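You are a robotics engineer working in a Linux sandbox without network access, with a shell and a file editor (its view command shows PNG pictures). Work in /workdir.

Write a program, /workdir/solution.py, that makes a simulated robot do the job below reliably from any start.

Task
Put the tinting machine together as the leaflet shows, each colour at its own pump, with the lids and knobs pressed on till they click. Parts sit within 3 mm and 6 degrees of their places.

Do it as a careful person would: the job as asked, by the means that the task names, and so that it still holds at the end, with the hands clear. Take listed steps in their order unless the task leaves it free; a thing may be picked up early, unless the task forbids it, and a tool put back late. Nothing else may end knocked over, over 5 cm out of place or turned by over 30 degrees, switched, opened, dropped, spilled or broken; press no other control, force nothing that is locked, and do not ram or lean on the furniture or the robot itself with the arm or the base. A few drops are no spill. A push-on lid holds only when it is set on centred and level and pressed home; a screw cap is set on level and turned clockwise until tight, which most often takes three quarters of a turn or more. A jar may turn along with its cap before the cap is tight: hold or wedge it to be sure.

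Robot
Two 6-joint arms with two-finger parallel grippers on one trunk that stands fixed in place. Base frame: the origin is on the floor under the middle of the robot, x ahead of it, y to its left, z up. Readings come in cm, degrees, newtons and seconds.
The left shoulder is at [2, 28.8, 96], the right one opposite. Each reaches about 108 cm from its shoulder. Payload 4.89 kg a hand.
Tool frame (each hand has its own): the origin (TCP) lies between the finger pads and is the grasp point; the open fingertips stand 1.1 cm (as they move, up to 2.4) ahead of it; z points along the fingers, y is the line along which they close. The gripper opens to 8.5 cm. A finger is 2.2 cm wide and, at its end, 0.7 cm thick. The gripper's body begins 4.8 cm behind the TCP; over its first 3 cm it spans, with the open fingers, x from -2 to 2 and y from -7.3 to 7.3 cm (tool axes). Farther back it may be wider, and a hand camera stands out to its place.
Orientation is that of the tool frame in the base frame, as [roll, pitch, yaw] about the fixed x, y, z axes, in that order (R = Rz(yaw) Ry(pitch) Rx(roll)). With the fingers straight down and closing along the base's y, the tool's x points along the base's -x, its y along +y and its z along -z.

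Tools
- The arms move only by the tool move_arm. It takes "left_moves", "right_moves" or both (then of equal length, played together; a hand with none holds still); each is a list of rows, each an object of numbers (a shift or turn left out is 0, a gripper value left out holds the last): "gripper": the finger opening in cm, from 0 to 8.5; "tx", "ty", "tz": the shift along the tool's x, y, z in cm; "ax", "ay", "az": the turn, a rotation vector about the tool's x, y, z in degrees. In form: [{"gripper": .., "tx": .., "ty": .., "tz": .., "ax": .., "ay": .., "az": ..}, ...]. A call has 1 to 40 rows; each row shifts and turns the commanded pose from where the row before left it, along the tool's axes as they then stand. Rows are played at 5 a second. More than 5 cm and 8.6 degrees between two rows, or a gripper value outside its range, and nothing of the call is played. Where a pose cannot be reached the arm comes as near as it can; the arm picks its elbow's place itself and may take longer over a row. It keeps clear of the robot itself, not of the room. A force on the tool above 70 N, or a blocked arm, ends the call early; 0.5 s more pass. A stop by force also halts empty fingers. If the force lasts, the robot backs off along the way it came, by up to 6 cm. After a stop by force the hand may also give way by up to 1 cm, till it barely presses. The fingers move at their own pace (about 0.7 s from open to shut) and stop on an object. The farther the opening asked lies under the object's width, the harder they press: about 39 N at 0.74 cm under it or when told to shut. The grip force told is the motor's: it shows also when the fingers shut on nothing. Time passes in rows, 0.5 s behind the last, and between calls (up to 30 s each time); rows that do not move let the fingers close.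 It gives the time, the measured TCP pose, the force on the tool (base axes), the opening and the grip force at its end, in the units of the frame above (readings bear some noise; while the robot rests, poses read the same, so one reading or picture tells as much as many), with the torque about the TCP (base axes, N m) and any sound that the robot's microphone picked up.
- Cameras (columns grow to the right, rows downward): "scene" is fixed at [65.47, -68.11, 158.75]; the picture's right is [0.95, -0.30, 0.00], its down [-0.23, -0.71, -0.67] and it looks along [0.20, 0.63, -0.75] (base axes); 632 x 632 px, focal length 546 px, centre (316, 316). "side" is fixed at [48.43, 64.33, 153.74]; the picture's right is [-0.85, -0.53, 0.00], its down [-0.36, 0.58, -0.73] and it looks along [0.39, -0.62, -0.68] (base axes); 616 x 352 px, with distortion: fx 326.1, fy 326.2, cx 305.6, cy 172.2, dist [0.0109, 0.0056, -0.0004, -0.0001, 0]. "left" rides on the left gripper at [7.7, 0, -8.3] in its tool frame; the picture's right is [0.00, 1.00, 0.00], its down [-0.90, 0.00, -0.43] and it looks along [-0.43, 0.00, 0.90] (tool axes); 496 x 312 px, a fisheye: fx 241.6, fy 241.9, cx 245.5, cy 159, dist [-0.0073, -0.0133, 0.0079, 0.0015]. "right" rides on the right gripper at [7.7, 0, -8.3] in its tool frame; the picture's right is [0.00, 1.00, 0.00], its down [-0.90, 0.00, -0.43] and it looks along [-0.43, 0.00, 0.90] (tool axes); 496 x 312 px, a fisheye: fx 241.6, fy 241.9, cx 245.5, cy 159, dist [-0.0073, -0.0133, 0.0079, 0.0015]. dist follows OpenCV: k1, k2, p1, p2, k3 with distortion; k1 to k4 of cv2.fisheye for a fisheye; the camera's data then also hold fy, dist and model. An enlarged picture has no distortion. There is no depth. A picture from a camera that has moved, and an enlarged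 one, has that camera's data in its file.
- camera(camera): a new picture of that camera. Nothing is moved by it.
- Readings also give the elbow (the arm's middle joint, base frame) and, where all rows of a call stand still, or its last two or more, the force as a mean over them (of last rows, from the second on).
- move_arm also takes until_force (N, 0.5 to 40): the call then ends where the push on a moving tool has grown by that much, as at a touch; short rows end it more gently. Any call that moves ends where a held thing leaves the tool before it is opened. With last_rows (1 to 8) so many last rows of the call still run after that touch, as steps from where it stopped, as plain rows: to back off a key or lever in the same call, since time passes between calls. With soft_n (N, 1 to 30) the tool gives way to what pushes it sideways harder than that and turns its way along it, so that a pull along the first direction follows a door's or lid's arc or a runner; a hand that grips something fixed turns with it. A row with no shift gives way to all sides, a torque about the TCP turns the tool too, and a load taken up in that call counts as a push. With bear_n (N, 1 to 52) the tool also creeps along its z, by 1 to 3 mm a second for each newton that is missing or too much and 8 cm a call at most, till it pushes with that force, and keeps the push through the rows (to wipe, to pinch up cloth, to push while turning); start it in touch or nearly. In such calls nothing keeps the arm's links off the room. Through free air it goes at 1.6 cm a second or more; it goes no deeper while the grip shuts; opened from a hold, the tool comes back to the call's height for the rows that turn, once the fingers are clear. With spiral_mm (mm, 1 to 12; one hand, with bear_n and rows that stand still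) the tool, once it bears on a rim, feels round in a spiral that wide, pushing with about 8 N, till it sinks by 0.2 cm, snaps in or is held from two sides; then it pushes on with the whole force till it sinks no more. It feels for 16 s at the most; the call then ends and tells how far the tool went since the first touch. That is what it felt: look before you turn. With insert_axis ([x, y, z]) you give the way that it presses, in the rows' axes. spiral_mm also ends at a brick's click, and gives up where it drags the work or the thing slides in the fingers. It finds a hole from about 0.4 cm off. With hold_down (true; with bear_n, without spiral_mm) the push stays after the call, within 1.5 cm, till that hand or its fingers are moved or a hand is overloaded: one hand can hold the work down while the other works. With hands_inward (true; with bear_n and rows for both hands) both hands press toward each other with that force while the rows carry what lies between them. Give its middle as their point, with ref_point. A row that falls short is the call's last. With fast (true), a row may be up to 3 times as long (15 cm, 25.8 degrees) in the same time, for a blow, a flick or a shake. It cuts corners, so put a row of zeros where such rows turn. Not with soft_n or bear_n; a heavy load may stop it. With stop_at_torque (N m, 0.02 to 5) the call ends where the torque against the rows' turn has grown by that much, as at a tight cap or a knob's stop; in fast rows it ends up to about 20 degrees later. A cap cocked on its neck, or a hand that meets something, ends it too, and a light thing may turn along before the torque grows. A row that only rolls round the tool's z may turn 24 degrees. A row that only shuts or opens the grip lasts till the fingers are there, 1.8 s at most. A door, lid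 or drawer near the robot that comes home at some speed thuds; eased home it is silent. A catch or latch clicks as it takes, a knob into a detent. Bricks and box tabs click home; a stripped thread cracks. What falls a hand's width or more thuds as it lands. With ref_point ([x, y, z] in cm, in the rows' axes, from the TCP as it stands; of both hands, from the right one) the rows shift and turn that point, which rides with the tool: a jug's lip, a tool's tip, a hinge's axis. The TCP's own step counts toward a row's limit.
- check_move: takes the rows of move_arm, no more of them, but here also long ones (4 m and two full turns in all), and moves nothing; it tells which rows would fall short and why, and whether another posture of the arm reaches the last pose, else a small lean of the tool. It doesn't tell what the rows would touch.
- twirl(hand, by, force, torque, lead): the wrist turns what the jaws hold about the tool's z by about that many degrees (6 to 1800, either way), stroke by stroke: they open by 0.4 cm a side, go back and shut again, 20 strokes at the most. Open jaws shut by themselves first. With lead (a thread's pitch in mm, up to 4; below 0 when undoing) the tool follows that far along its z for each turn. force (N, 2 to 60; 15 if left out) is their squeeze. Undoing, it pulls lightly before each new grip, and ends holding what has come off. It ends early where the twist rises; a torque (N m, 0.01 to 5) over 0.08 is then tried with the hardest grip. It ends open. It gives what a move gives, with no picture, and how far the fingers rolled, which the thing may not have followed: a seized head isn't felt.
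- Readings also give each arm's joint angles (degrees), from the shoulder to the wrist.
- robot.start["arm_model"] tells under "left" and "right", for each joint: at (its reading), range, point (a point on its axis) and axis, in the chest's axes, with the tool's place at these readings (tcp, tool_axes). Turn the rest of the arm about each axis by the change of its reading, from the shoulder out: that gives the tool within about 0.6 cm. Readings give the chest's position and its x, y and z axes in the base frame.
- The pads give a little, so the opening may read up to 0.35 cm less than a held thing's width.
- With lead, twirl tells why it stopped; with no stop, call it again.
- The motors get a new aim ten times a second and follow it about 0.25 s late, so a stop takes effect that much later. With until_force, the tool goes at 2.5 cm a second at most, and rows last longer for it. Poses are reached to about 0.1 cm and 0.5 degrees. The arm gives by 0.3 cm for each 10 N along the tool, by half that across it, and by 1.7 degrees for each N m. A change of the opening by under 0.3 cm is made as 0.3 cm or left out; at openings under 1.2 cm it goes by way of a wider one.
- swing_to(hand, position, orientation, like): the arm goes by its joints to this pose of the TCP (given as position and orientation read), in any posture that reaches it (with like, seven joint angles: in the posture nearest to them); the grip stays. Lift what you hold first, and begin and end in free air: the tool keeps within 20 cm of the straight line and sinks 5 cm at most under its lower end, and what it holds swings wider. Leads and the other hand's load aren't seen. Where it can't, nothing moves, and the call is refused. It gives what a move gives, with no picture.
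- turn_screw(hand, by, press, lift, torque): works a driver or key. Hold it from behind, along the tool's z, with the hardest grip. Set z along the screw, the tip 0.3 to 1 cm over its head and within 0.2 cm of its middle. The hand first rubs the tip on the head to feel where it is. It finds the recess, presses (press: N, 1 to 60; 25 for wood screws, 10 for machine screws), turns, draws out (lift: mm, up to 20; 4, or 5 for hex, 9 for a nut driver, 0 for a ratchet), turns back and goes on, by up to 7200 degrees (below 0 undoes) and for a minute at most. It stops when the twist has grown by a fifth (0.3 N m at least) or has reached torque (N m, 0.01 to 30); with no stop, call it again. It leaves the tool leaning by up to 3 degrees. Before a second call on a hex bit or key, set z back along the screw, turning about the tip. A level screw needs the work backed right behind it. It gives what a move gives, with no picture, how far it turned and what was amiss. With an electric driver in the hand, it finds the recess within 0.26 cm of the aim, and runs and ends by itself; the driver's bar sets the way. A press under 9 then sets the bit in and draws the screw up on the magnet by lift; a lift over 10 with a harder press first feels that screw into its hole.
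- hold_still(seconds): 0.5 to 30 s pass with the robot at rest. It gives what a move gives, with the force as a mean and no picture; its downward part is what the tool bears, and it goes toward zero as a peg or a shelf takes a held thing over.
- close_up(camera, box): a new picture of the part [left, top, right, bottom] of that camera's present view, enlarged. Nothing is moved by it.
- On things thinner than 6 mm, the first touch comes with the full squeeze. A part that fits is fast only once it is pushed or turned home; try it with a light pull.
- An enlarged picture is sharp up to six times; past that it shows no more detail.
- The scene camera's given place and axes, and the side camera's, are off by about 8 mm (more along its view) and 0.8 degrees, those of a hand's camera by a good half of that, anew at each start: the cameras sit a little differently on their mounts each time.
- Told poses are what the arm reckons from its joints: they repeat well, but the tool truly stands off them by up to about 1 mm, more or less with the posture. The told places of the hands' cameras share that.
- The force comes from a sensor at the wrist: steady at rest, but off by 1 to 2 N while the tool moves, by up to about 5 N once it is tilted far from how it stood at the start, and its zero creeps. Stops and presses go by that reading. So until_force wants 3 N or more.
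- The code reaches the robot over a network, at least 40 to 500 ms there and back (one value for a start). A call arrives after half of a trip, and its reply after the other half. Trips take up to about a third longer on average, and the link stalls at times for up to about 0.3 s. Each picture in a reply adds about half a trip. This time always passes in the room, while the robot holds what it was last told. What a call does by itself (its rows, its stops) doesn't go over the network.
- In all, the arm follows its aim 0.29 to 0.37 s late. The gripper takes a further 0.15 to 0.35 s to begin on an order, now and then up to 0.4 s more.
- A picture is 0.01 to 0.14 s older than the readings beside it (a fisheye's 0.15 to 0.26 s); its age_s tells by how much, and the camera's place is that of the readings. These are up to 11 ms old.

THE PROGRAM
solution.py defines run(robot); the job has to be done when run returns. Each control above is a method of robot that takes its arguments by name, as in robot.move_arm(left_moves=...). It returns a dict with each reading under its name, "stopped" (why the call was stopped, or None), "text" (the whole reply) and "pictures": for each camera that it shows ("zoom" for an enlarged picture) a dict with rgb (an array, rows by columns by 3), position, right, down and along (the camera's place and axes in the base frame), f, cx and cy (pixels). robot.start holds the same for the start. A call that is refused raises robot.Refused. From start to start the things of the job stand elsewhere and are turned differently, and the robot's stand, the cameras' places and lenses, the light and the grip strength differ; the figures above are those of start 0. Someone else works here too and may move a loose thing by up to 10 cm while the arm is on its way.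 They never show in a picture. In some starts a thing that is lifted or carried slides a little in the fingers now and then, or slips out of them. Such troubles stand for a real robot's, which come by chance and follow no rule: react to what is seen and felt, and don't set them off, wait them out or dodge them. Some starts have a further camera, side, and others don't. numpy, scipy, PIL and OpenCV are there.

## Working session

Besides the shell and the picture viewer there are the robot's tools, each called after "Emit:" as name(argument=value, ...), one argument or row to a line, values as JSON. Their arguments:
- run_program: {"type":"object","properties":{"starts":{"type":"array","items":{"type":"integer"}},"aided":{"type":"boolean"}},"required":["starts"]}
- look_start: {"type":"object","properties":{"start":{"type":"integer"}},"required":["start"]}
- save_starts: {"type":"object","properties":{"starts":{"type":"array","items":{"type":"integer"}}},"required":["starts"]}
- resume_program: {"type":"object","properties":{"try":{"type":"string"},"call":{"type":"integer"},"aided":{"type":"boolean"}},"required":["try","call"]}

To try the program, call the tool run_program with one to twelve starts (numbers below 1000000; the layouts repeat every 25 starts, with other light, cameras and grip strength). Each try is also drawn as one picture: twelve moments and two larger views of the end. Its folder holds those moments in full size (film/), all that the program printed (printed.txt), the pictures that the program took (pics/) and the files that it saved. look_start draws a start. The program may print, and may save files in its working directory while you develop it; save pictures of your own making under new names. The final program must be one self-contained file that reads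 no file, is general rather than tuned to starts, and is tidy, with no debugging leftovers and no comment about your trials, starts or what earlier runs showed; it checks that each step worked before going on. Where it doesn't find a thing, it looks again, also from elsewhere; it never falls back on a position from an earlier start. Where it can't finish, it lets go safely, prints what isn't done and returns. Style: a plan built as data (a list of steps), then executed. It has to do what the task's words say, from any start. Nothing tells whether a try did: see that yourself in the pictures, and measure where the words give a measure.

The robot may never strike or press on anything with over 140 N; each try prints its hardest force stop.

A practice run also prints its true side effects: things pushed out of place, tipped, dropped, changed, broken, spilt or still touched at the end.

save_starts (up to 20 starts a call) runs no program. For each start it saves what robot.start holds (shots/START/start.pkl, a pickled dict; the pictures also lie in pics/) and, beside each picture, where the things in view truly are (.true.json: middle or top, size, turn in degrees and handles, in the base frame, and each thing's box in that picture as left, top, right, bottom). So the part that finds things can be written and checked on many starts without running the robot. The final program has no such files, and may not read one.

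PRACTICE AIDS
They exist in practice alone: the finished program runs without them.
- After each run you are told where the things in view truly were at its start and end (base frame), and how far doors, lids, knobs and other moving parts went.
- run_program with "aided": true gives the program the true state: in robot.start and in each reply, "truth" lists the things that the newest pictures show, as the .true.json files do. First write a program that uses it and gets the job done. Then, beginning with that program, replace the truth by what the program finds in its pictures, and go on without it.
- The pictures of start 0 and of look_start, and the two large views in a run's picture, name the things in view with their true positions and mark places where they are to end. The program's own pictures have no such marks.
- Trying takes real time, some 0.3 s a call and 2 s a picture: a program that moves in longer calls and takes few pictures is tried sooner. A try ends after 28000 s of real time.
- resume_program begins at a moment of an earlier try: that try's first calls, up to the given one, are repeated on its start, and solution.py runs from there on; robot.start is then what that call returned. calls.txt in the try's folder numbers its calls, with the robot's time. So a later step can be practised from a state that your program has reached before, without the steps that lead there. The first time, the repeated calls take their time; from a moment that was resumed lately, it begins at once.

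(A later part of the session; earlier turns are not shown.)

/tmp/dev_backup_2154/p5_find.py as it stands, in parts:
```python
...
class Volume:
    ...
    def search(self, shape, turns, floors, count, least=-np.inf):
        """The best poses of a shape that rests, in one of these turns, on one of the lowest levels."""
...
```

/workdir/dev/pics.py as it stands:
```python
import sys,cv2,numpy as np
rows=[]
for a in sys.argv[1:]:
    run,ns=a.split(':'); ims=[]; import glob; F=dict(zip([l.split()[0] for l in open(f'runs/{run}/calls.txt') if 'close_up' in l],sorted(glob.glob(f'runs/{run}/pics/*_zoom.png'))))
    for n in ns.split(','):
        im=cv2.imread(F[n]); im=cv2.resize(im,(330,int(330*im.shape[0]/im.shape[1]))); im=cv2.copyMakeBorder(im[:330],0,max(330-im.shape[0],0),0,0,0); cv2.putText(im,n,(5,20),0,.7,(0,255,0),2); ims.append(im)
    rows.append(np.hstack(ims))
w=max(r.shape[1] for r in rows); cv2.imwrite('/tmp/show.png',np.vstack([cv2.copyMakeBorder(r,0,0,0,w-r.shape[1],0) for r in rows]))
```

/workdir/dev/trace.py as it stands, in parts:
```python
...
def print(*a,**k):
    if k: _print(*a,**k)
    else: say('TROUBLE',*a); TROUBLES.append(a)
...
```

View /tmp/show.png

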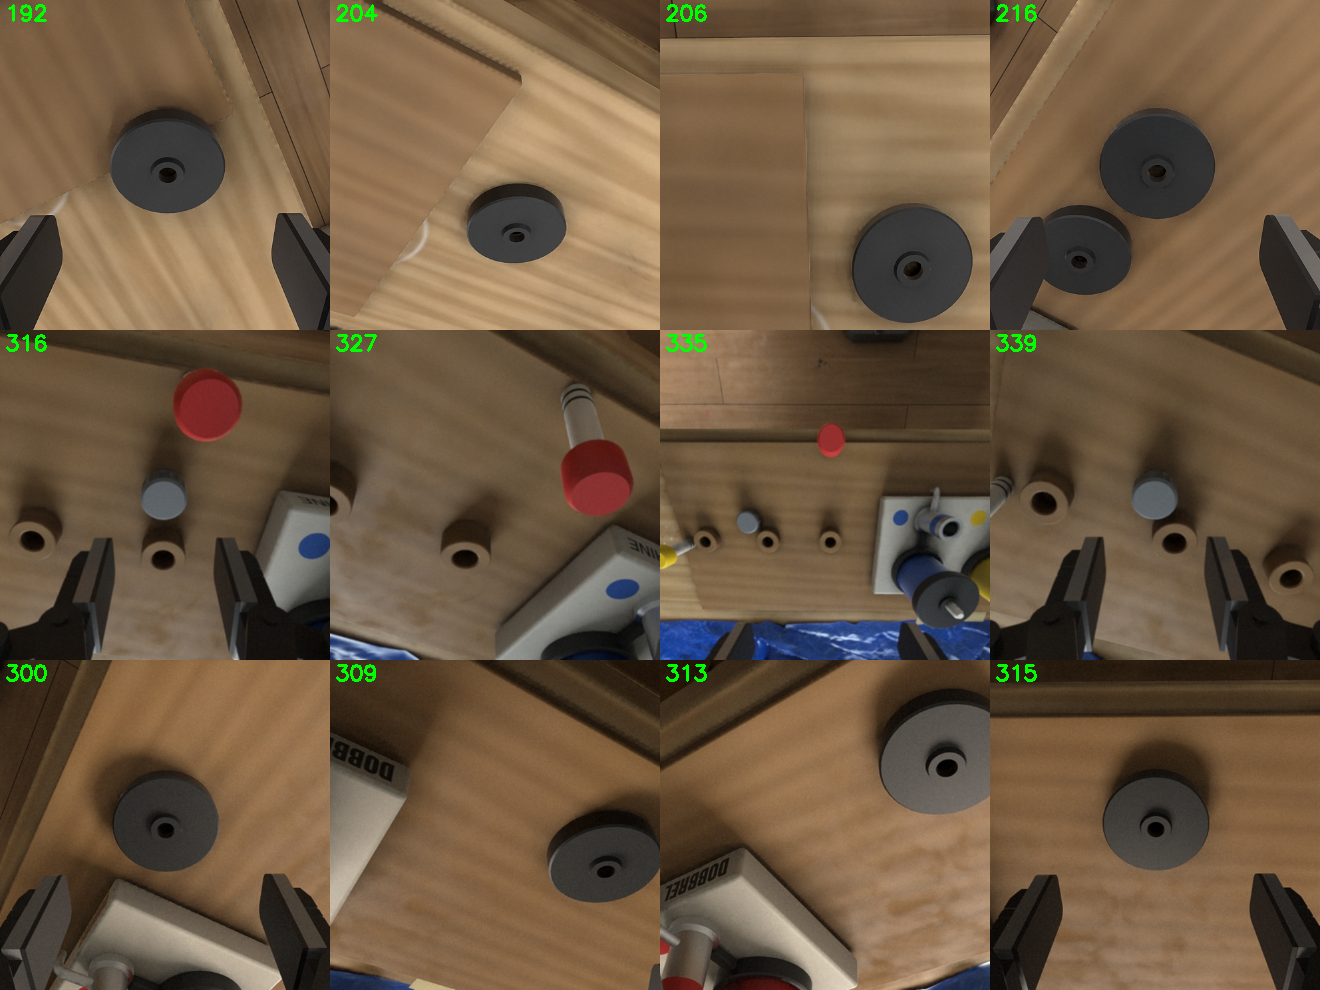

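View /workdir/runs/025_start88403/film.png

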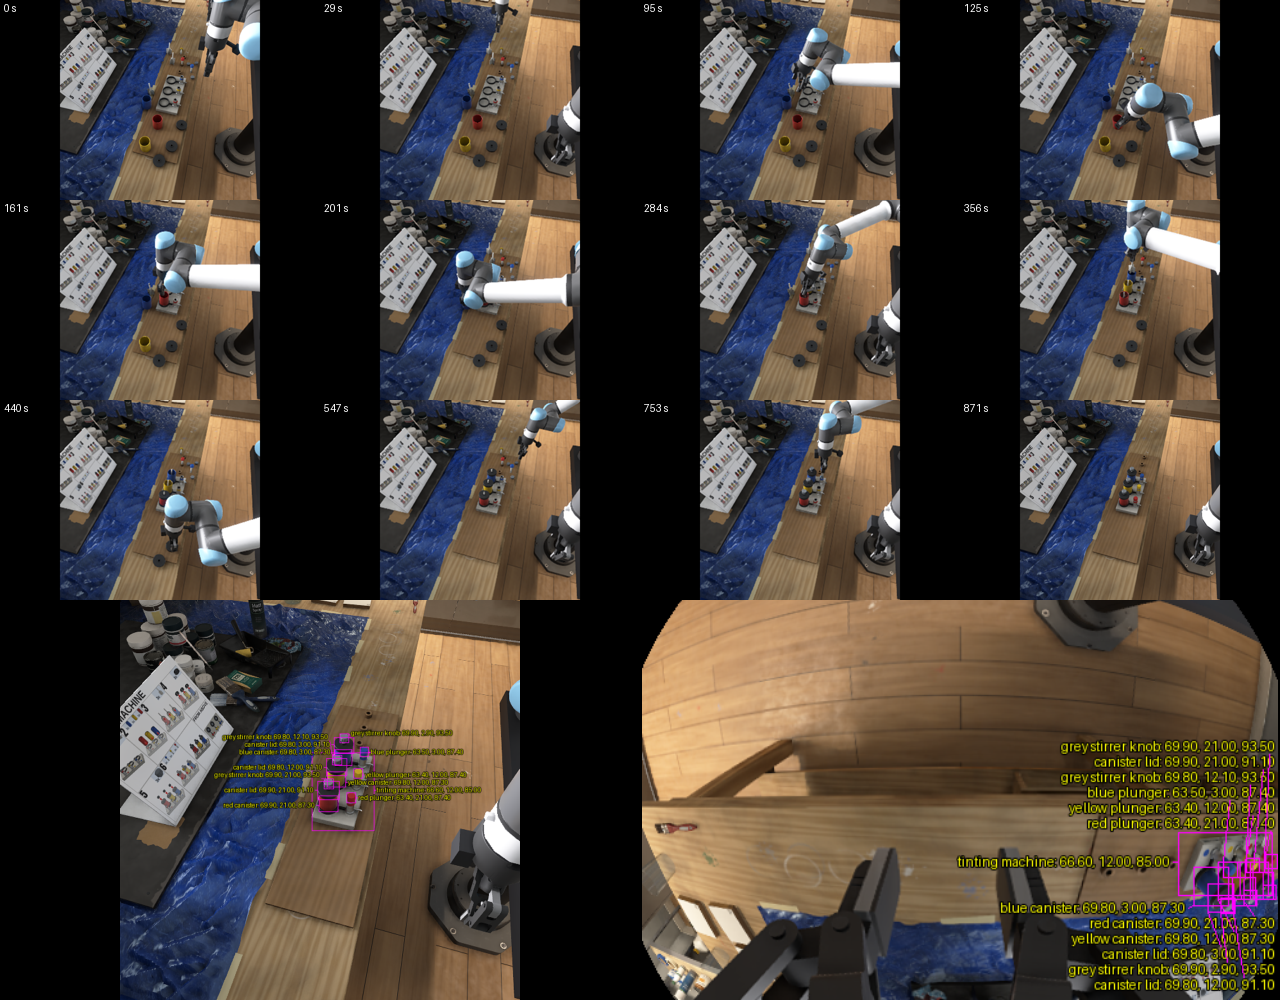

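Emit:
run_program(
  starts=[20409,615010,3111,98762,45013,570014,8840,131316],
)

```text
start 20409: the program ran to its end; ended at 843 s after 413 calls; force stops 0; side effects: none; picture: runs/026_start20409/film.png
truly, at the start (base frame, cm): tinting machine middle [80.2, 6.7, 85.0], turned -90.0 degrees; red canister middle [86.7, 33.8, 84.7], turned -6.0 degrees; stirring paddle middle [98.0, -8.0, 82.1], turned -113.0 degrees; red plunger middle [93.0, -14.6, 81.7], turned 89.0 degrees; yellow canister middle [89.2, 48.1, 84.4], turned 94.0 degrees; stirring paddle middle [85.0, -12.9, 85.7], turned -99.0 degrees; yellow plunger middle [90.1, -22.0, 84.2], turned -33.0 degrees; blue canister middle [88.2, 25.8, 84.7], turned 145.0 degrees; stirring paddle middle [88.2, -30.1, 85.7], turned 99.0 degrees; blue plunger middle [71.9, -13.6, 84.2], turned 82.0 degrees; canister lid middle [72.5, 43.1, 81.6], turned 76.0 degrees; grey stirrer knob middle [76.1, -10.0, 81.8], turned -91.0 degrees; canister lid middle [74.2, 34.6, 81.6], turned 3.0 degrees; grey stirrer knob middle [74.3, -29.0, 81.8], turned 160.0 degrees; canister lid middle [75.5, 25.6, 81.6], turned -90.0 degrees; grey stirrer knob middle [69.8, -32.3, 81.8], turned 171.0 degrees
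truly, at the end (base frame, cm): tinting machine middle [80.2, 6.7, 85.0], turned -90.0 degrees; red canister middle [83.5, 15.7, 87.3], turned 36.0 degrees; stirring paddle middle [83.4, -2.3, 88.7], turned -113.0 degrees; red plunger middle [77.1, 15.8, 87.4], turned -141.0 degrees; yellow canister middle [83.5, 6.7, 87.3], turned -25.0 degrees; stirring paddle middle [83.5, 6.7, 88.7], turned -76.0 degrees; yellow plunger middle [77.0, 6.7, 87.4], turned -10.0 degrees; blue canister middle [83.4, -2.3, 87.3], turned 128.0 degrees; stirring paddle middle [83.5, 15.7, 88.7], turned 133.0 degrees; blue plunger middle [77.0, -2.2, 87.4], turned 54.0 degrees; canister lid middle [83.5, 15.7, 91.1], turned 57.0 degrees; grey stirrer knob middle [83.4, -2.3, 93.5], turned 21.0 degrees; canister lid middle [83.5, 6.7, 91.1], turned -26.0 degrees; grey stirrer knob middle [83.5, 6.7, 93.5], turned -166.0 degrees; canister lid middle [83.4, -2.3, 91.1], turned -67.0 degrees; grey stirrer knob middle [83.5, 15.7, 93.5], turned 162.0 degrees

start 615010: the program ran to its end; ended at 864 s after 419 calls; force stops 0; side effects: none; picture: runs/026_start615010/film.png
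truly, at the start (base frame, cm): tinting machine middle [86.5, 1.1, 84.9], turned 165.0 degrees; red canister middle [83.1, 26.1, 84.7], turned -99.0 degrees; stirring paddle middle [90.1, -14.2, 85.7], turned -171.0 degrees; red plunger middle [73.9, -31.5, 84.2], turned -78.0 degrees; yellow canister middle [92.1, 39.1, 84.7], turned 30.0 degrees; stirring paddle middle [88.4, -26.0, 85.7], turned -45.0 degrees; yellow plunger middle [70.6, -37.6, 84.2], turned -91.0 degrees; blue canister middle [93.5, 16.4, 84.8], turned -95.0 degrees; stirring paddle middle [94.0, -34.3, 85.8], turned 99.0 degrees; blue plunger middle [82.6, -36.0, 84.2], turned -13.0 degrees; canister lid middle [78.5, 40.3, 81.6], turned -33.0 degrees; grey stirrer knob middle [77.8, -13.6, 81.8], turned 139.0 degrees; canister lid middle [73.9, 30.9, 81.6], turned 121.0 degrees; grey stirrer knob middle [71.3, -26.6, 81.8], turned -9.0 degrees; canister lid middle [81.5, 17.2, 81.6], turned -129.0 degrees; grey stirrer knob middle [74.9, -39.8, 81.3], turned 174.0 degrees
truly, at the end (base frame, cm): tinting machine middle [86.5, 1.1, 84.9], turned 165.0 degrees; red canister middle [94.4, -4.2, 87.1], turned -138.0 degrees; stirring paddle middle [77.1, 0.3, 88.7], turned -159.0 degrees; red plunger middle [96.1, 1.9, 87.2], turned -67.0 degrees; yellow canister middle [85.7, -1.9, 87.2], turned -30.0 degrees; stirring paddle middle [94.5, -4.2, 88.6], turned -24.0 degrees; yellow plunger middle [87.3, 4.2, 87.3], turned -20.0 degrees; blue canister middle [77.0, 0.3, 87.3], turned -140.0 degrees; stirring paddle middle [85.8, -1.9, 88.7], turned 128.0 degrees; blue plunger middle [78.6, 6.5, 87.4], turned 58.0 degrees; canister lid middle [85.8, -1.9, 91.1], turned -73.0 degrees; grey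 stirrer knob middle [85.8, -1.9, 93.4], turned 149.0 degrees; canister lid middle [77.1, 0.3, 91.1], turned 103.0 degrees; grey stirrer knob middle [94.5, -4.2, 93.4], turned 22.0 degrees; canister lid middle [94.5, -4.2, 91.0], turned -148.0 degrees; grey stirrer knob middle [77.1, 0.3, 93.5], turned -157.0 degrees

start 3111: the program ran to its end; ended at 973 s after 488 calls; force stops 0; side effects: none; picture: runs/026_start3111/film.png
truly, at the start (base frame, cm): tinting machine middle [76.6, 7.0, 85.0], turned -90.0 degrees; red canister middle [89.3, 20.0, 84.8], turned 18.0 degrees; stirring paddle middle [83.0, -11.2, 85.7], turned -20.0 degrees; red plunger middle [66.1, -30.8, 84.2], turned 84.0 degrees; yellow canister middle [87.6, 49.7, 84.3], turned -145.0 degrees; stirring paddle middle [79.9, -21.4, 85.7], turned -140.0 degrees; yellow plunger middle [88.6, -19.3, 83.3], turned 102.0 degrees; blue canister middle [79.8, 36.0, 84.7], turned 90.0 degrees; stirring paddle middle [88.7, -30.2, 85.8], turned 146.0 degrees; blue plunger middle [69.8, -24.7, 84.2], turned -103.0 degrees; canister lid middle [69.1, 42.8, 81.6], turned -63.0 degrees; grey stirrer knob middle [66.2, -7.0, 81.8], turned -76.0 degrees; canister lid middle [71.8, 34.6, 81.6], turned -90.0 degrees; grey stirrer knob middle [71.5, -17.5, 81.8], turned 57.0 degrees; canister lid middle [71.8, 25.8, 81.6], turned -90.0 degrees; grey stirrer knob middle [65.5, -24.3, 81.8], turned 98.0 degrees
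truly, at the end (base frame, cm): tinting machine middle [76.6, 7.0, 85.0], turned -90.0 degrees; red canister middle [79.9, 16.0, 87.3], turned 18.0 degrees; stirring paddle middle [79.9, 7.1, 88.7], turned -1.0 degrees; red plunger middle [73.4, 16.0, 87.4], turned 121.0 degrees; yellow canister middle [79.9, 7.0, 87.3], turned 90.0 degrees; stirring paddle middle [79.9, 16.0, 88.7], turned -108.0 degrees; yellow plunger middle [73.5, 7.0, 87.4], turned 122.0 degrees; blue canister middle [79.8, -2.0, 87.3], turned 60.0 degrees; stirring paddle middle [79.9, -2.0, 88.7], turned 163.0 degrees; blue plunger middle [73.4, -2.0, 87.4], turned -84.0 degrees; canister lid middle [79.9, 16.0, 91.1], turned -54.0 degrees; grey stirrer knob middle [79.9, 7.1, 93.5], turned -71.0 degrees; canister lid middle [79.9, 7.0, 91.1], turned -118.0 degrees; grey stirrer knob middle [79.9, -2.0, 93.5], turned 34.0 degrees; canister lid middle [79.8, -2.0, 91.1], turned -51.0 degrees; grey stirrer knob middle [79.9, 16.0, 93.5], turned 164.0 degrees
mount canister 2 of 3: the part slipped out
mount canister 3 of 3: the part slipped out

start 98762: the program ran to its end; ended at 954 s after 424 calls; force stops 0; side effects: none; picture: runs/026_start98762/film.png
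truly, at the start (base frame, cm): tinting machine middle [81.6, 7.0, 85.0], turned -90.0 degrees; red canister middle [85.9, 26.1, 84.7], turned 80.0 degrees; stirring paddle middle [98.4, 0.1, 82.1], turned -15.0 degrees; red plunger middle [79.4, -21.6, 84.2], turned -75.0 degrees; yellow canister middle [90.8, 49.3, 84.3], turned -152.0 degrees; stirring paddle middle [86.0, -19.5, 85.7], turned 3.0 degrees; yellow plunger middle [79.8, -34.5, 83.3], turned 41.0 degrees; blue canister middle [93.5, 8.1, 84.6], turned 93.0 degrees; stirring paddle middle [86.9, -31.0, 85.7], turned 166.0 degrees; blue plunger middle [94.0, -27.7, 83.3], turned 144.0 degrees; canister lid middle [80.3, 47.6, 81.5], turned -151.0 degrees; grey stirrer knob middle [74.8, -13.0, 81.8], turned -90.0 degrees; canister lid middle [76.8, 34.6, 81.6], turned -90.0 degrees; grey stirrer knob middle [72.6, -18.7, 81.8], turned -111.0 degrees; canister lid middle [76.8, 25.8, 81.6], turned -90.0 degrees; grey stirrer knob middle [73.5, -31.5, 81.8], turned -36.0 degrees
truly, at the end (base frame, cm): tinting machine middle [81.6, 7.0, 85.0], turned -90.0 degrees; red canister middle [84.9, 15.9, 87.3], turned 71.0 degrees; stirring paddle middle [84.9, 15.9, 88.7], turned -105.0 degrees; red plunger middle [78.4, 15.9, 87.4], turned -45.0 degrees; yellow canister middle [84.9, 7.0, 87.3], turned 97.0 degrees; stirring paddle middle [84.9, -2.0, 88.7], turned 23.0 degrees; yellow plunger middle [78.5, 7.0, 87.4], turned 71.0 degrees; blue canister middle [84.9, -2.0, 87.3], turned 121.0 degrees; stirring paddle middle [84.9, 7.0, 88.7], turned -165.0 degrees; blue plunger middle [78.5, -2.0, 87.4], turned 165.0 degrees; canister lid middle [84.9, -2.0, 91.1], turned 108.0 degrees; grey stirrer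 knob middle [84.9, -2.0, 93.5], turned -81.0 degrees; canister lid middle [84.9, 15.9, 91.1], turned -100.0 degrees; grey stirrer knob middle [84.9, 7.0, 93.5], turned -93.0 degrees; canister lid middle [84.9, 7.0, 91.1], turned -40.0 degrees; grey stirrer knob middle [84.9, 15.9, 93.5], turned 4.0 degrees

start 45013: the program ran to its end; ended at 1050 s after 487 calls; force stops 0; side effects: none; picture: runs/026_start45013/film.png
truly, at the start (base frame, cm): tinting machine middle [71.6, 2.0, 85.0], turned -90.0 degrees; red canister middle [84.9, 40.2, 84.5], turned 65.0 degrees; stirring paddle middle [84.5, -4.2, 85.5], turned -33.0 degrees; red plunger middle [60.5, -22.1, 84.2], turned 171.0 degrees; yellow canister middle [73.2, 38.7, 84.7], turned 76.0 degrees; stirring paddle middle [84.8, -17.2, 85.5], turned 4.0 degrees; yellow plunger middle [76.6, -37.6, 84.2], turned -70.0 degrees; blue canister middle [74.0, 21.6, 84.7], turned -90.0 degrees; stirring paddle middle [87.4, -41.2, 82.0], turned 25.0 degrees; blue plunger middle [62.8, -39.0, 83.3], turned -8.0 degrees; canister lid middle [64.8, 43.6, 81.3], turned 160.0 degrees; grey stirrer knob middle [60.7, -15.6, 81.8], turned -161.0 degrees; canister lid middle [66.8, 29.6, 81.6], turned -90.0 degrees; grey stirrer knob middle [68.3, -23.5, 81.8], turned -52.0 degrees; canister lid middle [66.8, 20.8, 81.6], turned -90.0 degrees; grey stirrer knob middle [62.3, -33.9, 81.8], turned 159.0 degrees
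truly, at the end (base frame, cm): tinting machine middle [71.6, 2.0, 85.0], turned -90.0 degrees; red canister middle [74.9, 11.0, 87.3], turned 26.0 degrees; stirring paddle middle [74.9, -7.0, 88.7], turned 58.0 degrees; red plunger middle [68.5, 11.0, 87.4], turned 154.0 degrees; yellow canister middle [74.9, 2.0, 87.3], turned 26.0 degrees; stirring paddle middle [74.8, 11.0, 88.7], turned 37.0 degrees; yellow plunger middle [68.5, 2.0, 87.4], turned -67.0 degrees; blue canister middle [74.8, -7.1, 87.3], turned -117.0 degrees; stirring paddle middle [74.9, 1.9, 88.7], turned 156.0 degrees; blue plunger middle [68.4, -7.0, 87.4], turned 15.0 degrees; canister lid middle [74.9, 11.0, 91.1], turned 50.0 degrees; grey stirrer knob middle [74.9, 1.9, 93.5], turned 171.0 degrees; canister lid middle [74.9, 2.0, 91.1], turned -108.0 degrees; grey stirrer knob middle [74.9, -7.0, 93.5], turned -40.0 degrees; canister lid middle [74.8, -7.1, 91.1], turned -57.0 degrees; grey stirrer knob middle [74.8, 11.0, 93.5], turned -113.0 degrees
mount canister 1 of 3: the part slipped out

start 570014: the program ran to its end; ended at 952 s after 440 calls; force stops 0; side effects: none; picture: runs/026_start570014/film.png
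truly, at the start (base frame, cm): tinting machine middle [81.6, -8.0, 85.0], turned -90.0 degrees; red canister middle [81.4, 23.1, 84.7], turned 0.0 degrees; stirring paddle middle [72.8, -56.2, 81.6], turned 22.0 degrees; red plunger middle [105.2, -19.0, 81.5], turned 107.0 degrees; yellow canister middle [87.5, 30.9, 84.7], turned -144.0 degrees; stirring paddle middle [88.4, -36.0, 85.7], turned -45.0 degrees; yellow plunger middle [94.3, -33.0, 83.3], turned -178.0 degrees; blue canister middle [94.4, 18.0, 84.8], turned 63.0 degrees; stirring paddle middle [83.6, -56.6, 81.6], turned -22.0 degrees; blue plunger middle [91.7, -2.7, 84.2], turned 131.0 degrees; canister lid middle [72.0, 31.0, 81.5], turned 120.0 degrees; grey stirrer knob middle [71.0, -19.6, 81.8], turned 145.0 degrees; canister lid middle [72.7, 21.3, 81.6], turned -54.0 degrees; grey stirrer knob middle [74.9, -27.9, 81.8], turned 73.0 degrees; canister lid middle [76.8, 10.8, 81.6], turned -90.0 degrees; grey stirrer knob middle [79.1, -41.4, 81.8], turned 170.0 degrees
truly, at the end (base frame, cm): tinting machine middle [81.6, -8.0, 85.0], turned -90.0 degrees; red canister middle [84.9, 1.0, 87.3], turned -26.0 degrees; stirring paddle middle [84.8, -8.1, 88.7], turned 59.0 degrees; red plunger middle [78.4, 0.9, 87.4], turned -65.0 degrees; yellow canister middle [84.8, -8.0, 87.3], turned 158.0 degrees; stirring paddle middle [84.9, 1.1, 88.7], turned -21.0 degrees; yellow plunger middle [78.4, -8.1, 87.4], turned -164.0 degrees; blue canister middle [84.8, -17.0, 87.3], turned 28.0 degrees; stirring paddle middle [84.8, -17.1, 88.7], turned 139.0 degrees; blue plunger middle [78.5, -17.0, 87.4], turned 144.0 degrees; canister lid middle [84.9, 1.0, 91.1], turned 145.0 degrees; grey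 stirrer knob middle [84.9, 1.1, 93.5], turned 169.0 degrees; canister lid middle [84.8, -8.0, 91.1], turned -81.0 degrees; grey stirrer knob middle [84.8, -8.1, 93.5], turned 89.0 degrees; canister lid middle [84.8, -17.0, 91.1], turned -146.0 degrees; grey stirrer knob middle [84.8, -17.1, 93.5], turned -164.0 degrees

start 8840: the program ran to its end; ended at 1129 s after 459 calls; force stops 0; side effects: none; picture: runs/026_start8840/film.png
truly, at the start (base frame, cm): tinting machine middle [81.6, 7.0, 85.0], turned -90.0 degrees; red canister middle [92.9, 35.5, 84.8], turned -22.0 degrees; stirring paddle middle [75.3, -30.4, 85.7], turned -53.0 degrees; red plunger middle [79.9, -10.4, 84.2], turned -159.0 degrees; yellow canister middle [89.7, 48.8, 84.3], turned 128.0 degrees; stirring paddle middle [97.8, -18.0, 82.4], turned -100.0 degrees; yellow plunger middle [88.5, -27.2, 84.2], turned 3.0 degrees; blue canister middle [91.5, 27.1, 84.7], turned 133.0 degrees; stirring paddle middle [87.2, -32.5, 85.7], turned 6.0 degrees; blue plunger middle [96.1, -2.9, 81.4], turned 99.0 degrees; canister lid middle [76.2, 48.5, 81.3], turned -112.0 degrees; grey stirrer knob middle [71.7, -12.4, 81.8], turned 146.0 degrees; canister lid middle [76.8, 34.6, 81.6], turned -90.0 degrees; grey stirrer knob middle [73.1, -17.3, 81.8], turned -121.0 degrees; canister lid middle [76.8, 25.8, 81.6], turned -90.0 degrees; grey stirrer knob middle [74.7, -23.7, 81.8], turned -154.0 degrees
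truly, at the end (base frame, cm): tinting machine middle [81.6, 7.0, 85.0], turned -90.0 degrees; red canister middle [84.9, 16.0, 87.3], turned -73.0 degrees; stirring paddle middle [84.9, 7.0, 88.7], turned -19.0 degrees; red plunger middle [78.4, 16.0, 87.4], turned -165.0 degrees; yellow canister middle [84.9, 6.9, 87.3], turned 39.0 degrees; stirring paddle middle [84.9, 16.0, 88.7], turned -99.0 degrees; yellow plunger middle [78.4, 7.0, 87.4], turned 28.0 degrees; blue canister middle [84.9, -2.0, 87.3], turned 67.0 degrees; stirring paddle middle [84.9, -2.0, 88.7], turned 31.0 degrees; blue plunger middle [78.5, -2.1, 87.4], turned 103.0 degrees; canister lid middle [84.9, 16.0, 91.1], turned 150.0 degrees; grey stirrer knob middle [84.9, -2.0, 93.5], turned 160.0 degrees; canister lid middle [84.9, 6.9, 91.1], turned -106.0 degrees; grey stirrer knob middle [84.9, 7.0, 93.5], turned -45.0 degrees; canister lid middle [84.9, -2.0, 91.1], turned -65.0 degrees; grey stirrer knob middle [84.9, 16.0, 93.5], turned -119.0 degrees

start 131316: the program ran to its end; ended at 923 s after 441 calls; force stops 0; side effects: none; picture: runs/026_start131316/film.png
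truly, at the start (base frame, cm): tinting machine middle [76.6, -8.0, 85.0], turned -90.0 degrees; red canister middle [80.7, 24.4, 84.7], turned 118.0 degrees; stirring paddle middle [93.6, -19.4, 82.1], turned -70.0 degrees; red plunger middle [79.0, -29.7, 84.2], turned -24.0 degrees; yellow canister middle [79.6, 34.3, 84.3], turned 18.0 degrees; stirring paddle middle [83.4, -36.0, 85.7], turned -45.0 degrees; yellow plunger middle [88.7, -31.8, 83.3], turned -7.0 degrees; blue canister middle [82.1, 11.4, 84.7], turned -90.0 degrees; stirring paddle middle [83.4, -46.9, 85.7], turned 114.0 degrees; blue plunger middle [85.1, -26.3, 84.2], turned -146.0 degrees; canister lid middle [71.8, 28.4, 81.6], turned -90.0 degrees; grey stirrer knob middle [66.2, -26.5, 81.8], turned 44.0 degrees; canister lid middle [71.8, 19.6, 81.6], turned -90.0 degrees; grey stirrer knob middle [70.0, -38.1, 81.8], turned 1.0 degrees; canister lid middle [71.8, 10.8, 81.6], turned -90.0 degrees; grey stirrer knob middle [72.5, -44.6, 81.8], turned -159.0 degrees
truly, at the end (base frame, cm): tinting machine middle [76.6, -8.0, 85.0], turned -90.0 degrees; red canister middle [79.8, 1.0, 87.3], turned 79.0 degrees; stirring paddle middle [79.8, -16.9, 88.7], turned -124.0 degrees; red plunger middle [73.4, 1.0, 87.4], turned -4.0 degrees; yellow canister middle [79.9, -8.0, 87.3], turned -84.0 degrees; stirring paddle middle [79.9, -7.9, 88.7], turned -23.0 degrees; yellow plunger middle [73.5, -8.0, 87.4], turned 3.0 degrees; blue canister middle [79.9, -17.0, 87.3], turned -120.0 degrees; stirring paddle middle [79.8, 1.0, 88.7], turned 155.0 degrees; blue plunger middle [73.4, -17.0, 87.4], turned -145.0 degrees; canister lid middle [79.8, 1.0, 91.1], turned -109.0 degrees;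 grey stirrer knob middle [79.8, 1.0, 93.5], turned 63.0 degrees; canister lid middle [79.9, -17.0, 91.1], turned -119.0 degrees; grey stirrer knob middle [79.9, -7.9, 93.5], turned 22.0 degrees; canister lid middle [79.9, -8.0, 91.1], turned -139.0 degrees; grey stirrer knob middle [79.8, -16.9, 93.5], turned -137.0 degrees
```

```bash
cd /workdir; python - <<'EOF'
import glob,re,collections
c=collections.Counter(); 
for f in sorted(glob.glob('runs/01[4-9]*/trace.txt')+glob.glob('runs/02*/trace.txt')):
    L=open(f).read().splitlines(); cur=None; n=0
    for i,l in enumerate(L):
        m=re.search(r' pick (?:\w+ )?(canister|paddle|lid|knob|plunger) ',l)
        if m: cur=m.group(1); n+=1
        if 'left the tool' in l or ('slipped out' in l or 'lost its hold' in l):
            if 'TROUBLE' in l and not any('INJECT drop' in x for x in L[max(i-4,0):i]): print(f[5:18],cur,n,end=' | ')
for run in ('026_start3111','026_start45013'):
    L=[l.split() for l in open(f'runs/{run}/calls.txt')]
    print('\n',run,[int(l[0]) for l in L if l[3]=='close_up'][21:60])
EOF
```

```text
019_start137/ lid 12 | 020_start135/ canister 1 | 020_start136/ knob 15 | 020_start137/ paddle 7 | 020_start137/ knob 14 | 021_start140/ lid 10 | 021_start140/ lid 15 | 021_start140/ lid 16 | 021_start140/ plunger 24 | 021_start140/ plunger 28 | 022_start140/ plunger 19 | 023_start100/ lid 12 | 023_start115/ plunger 18 | 023_start122/ paddle 7 | 
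 026_start3111 [46, 48, 50, 52, 54, 56, 58, 60, 62, 64, 72, 80, 82, 93, 95, 97, 99, 101, 103, 105, 107, 109, 111, 120, 128, 130, 142, 144, 146, 148, 160, 162, 164, 166, 173, 184, 187, 189, 191]

 026_start45013 [46, 48, 50, 52, 54, 56, 58, 68, 70, 72, 74, 81, 90, 92, 99, 108, 110, 117, 125, 128, 130, 132, 134, 136, 138, 140, 142, 144, 146, 148, 150, 152, 160, 169, 171, 181, 183, 185, 187]
```

```bash
cd /workdir; python dev/pics.py 026_start3111:82,95,101,111 026_start3111:130,142,146,148 026_start45013:58,68,72,74;  sed -n 58,68p runs/026_start45013/calls.txt | tr '\n' ';'; echo; sed -n 82,93p runs/026_start3111/calls.txt | tr '\n' ';'; echo; sed -n 130,142p runs/026_start3111/calls.txt | tr '\n' ';'
```

```text
58 124.1 s close_up;59 125.8 s move_arm;60 129.1 s move_arm;61 131.7 s move_arm;62 133.4 s move_arm;63 135.7 s move_arm;64 137.9 s move_arm;65 139.1 s move_arm;66 140.4 s move_arm;67 142.8 s move_arm;68 143.0 s close_up;
82 159.4 s close_up;83 160.8 s move_arm;84 162.2 s move_arm;85 165.5 s move_arm;86 168.0 s move_arm;87 169.3 s move_arm;88 171.5 s move_arm;89 174.7 s move_arm;90 175.9 s move_arm;91 177.0 s move_arm;92 178.8 s move_arm;93 178.8 s close_up;
130 255.7 s close_up;131 257.1 s move_arm;132 258.4 s move_arm;133 259.8 s move_arm;134 263.1 s move_arm;135 265.6 s move_arm;136 267.8 s move_arm;137 269.9 s move_arm;138 271.5 s move_arm;139 272.7 s move_arm;140 273.8 s move_arm;141 277.9 s move_arm;142 278.0 s close_up;
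```

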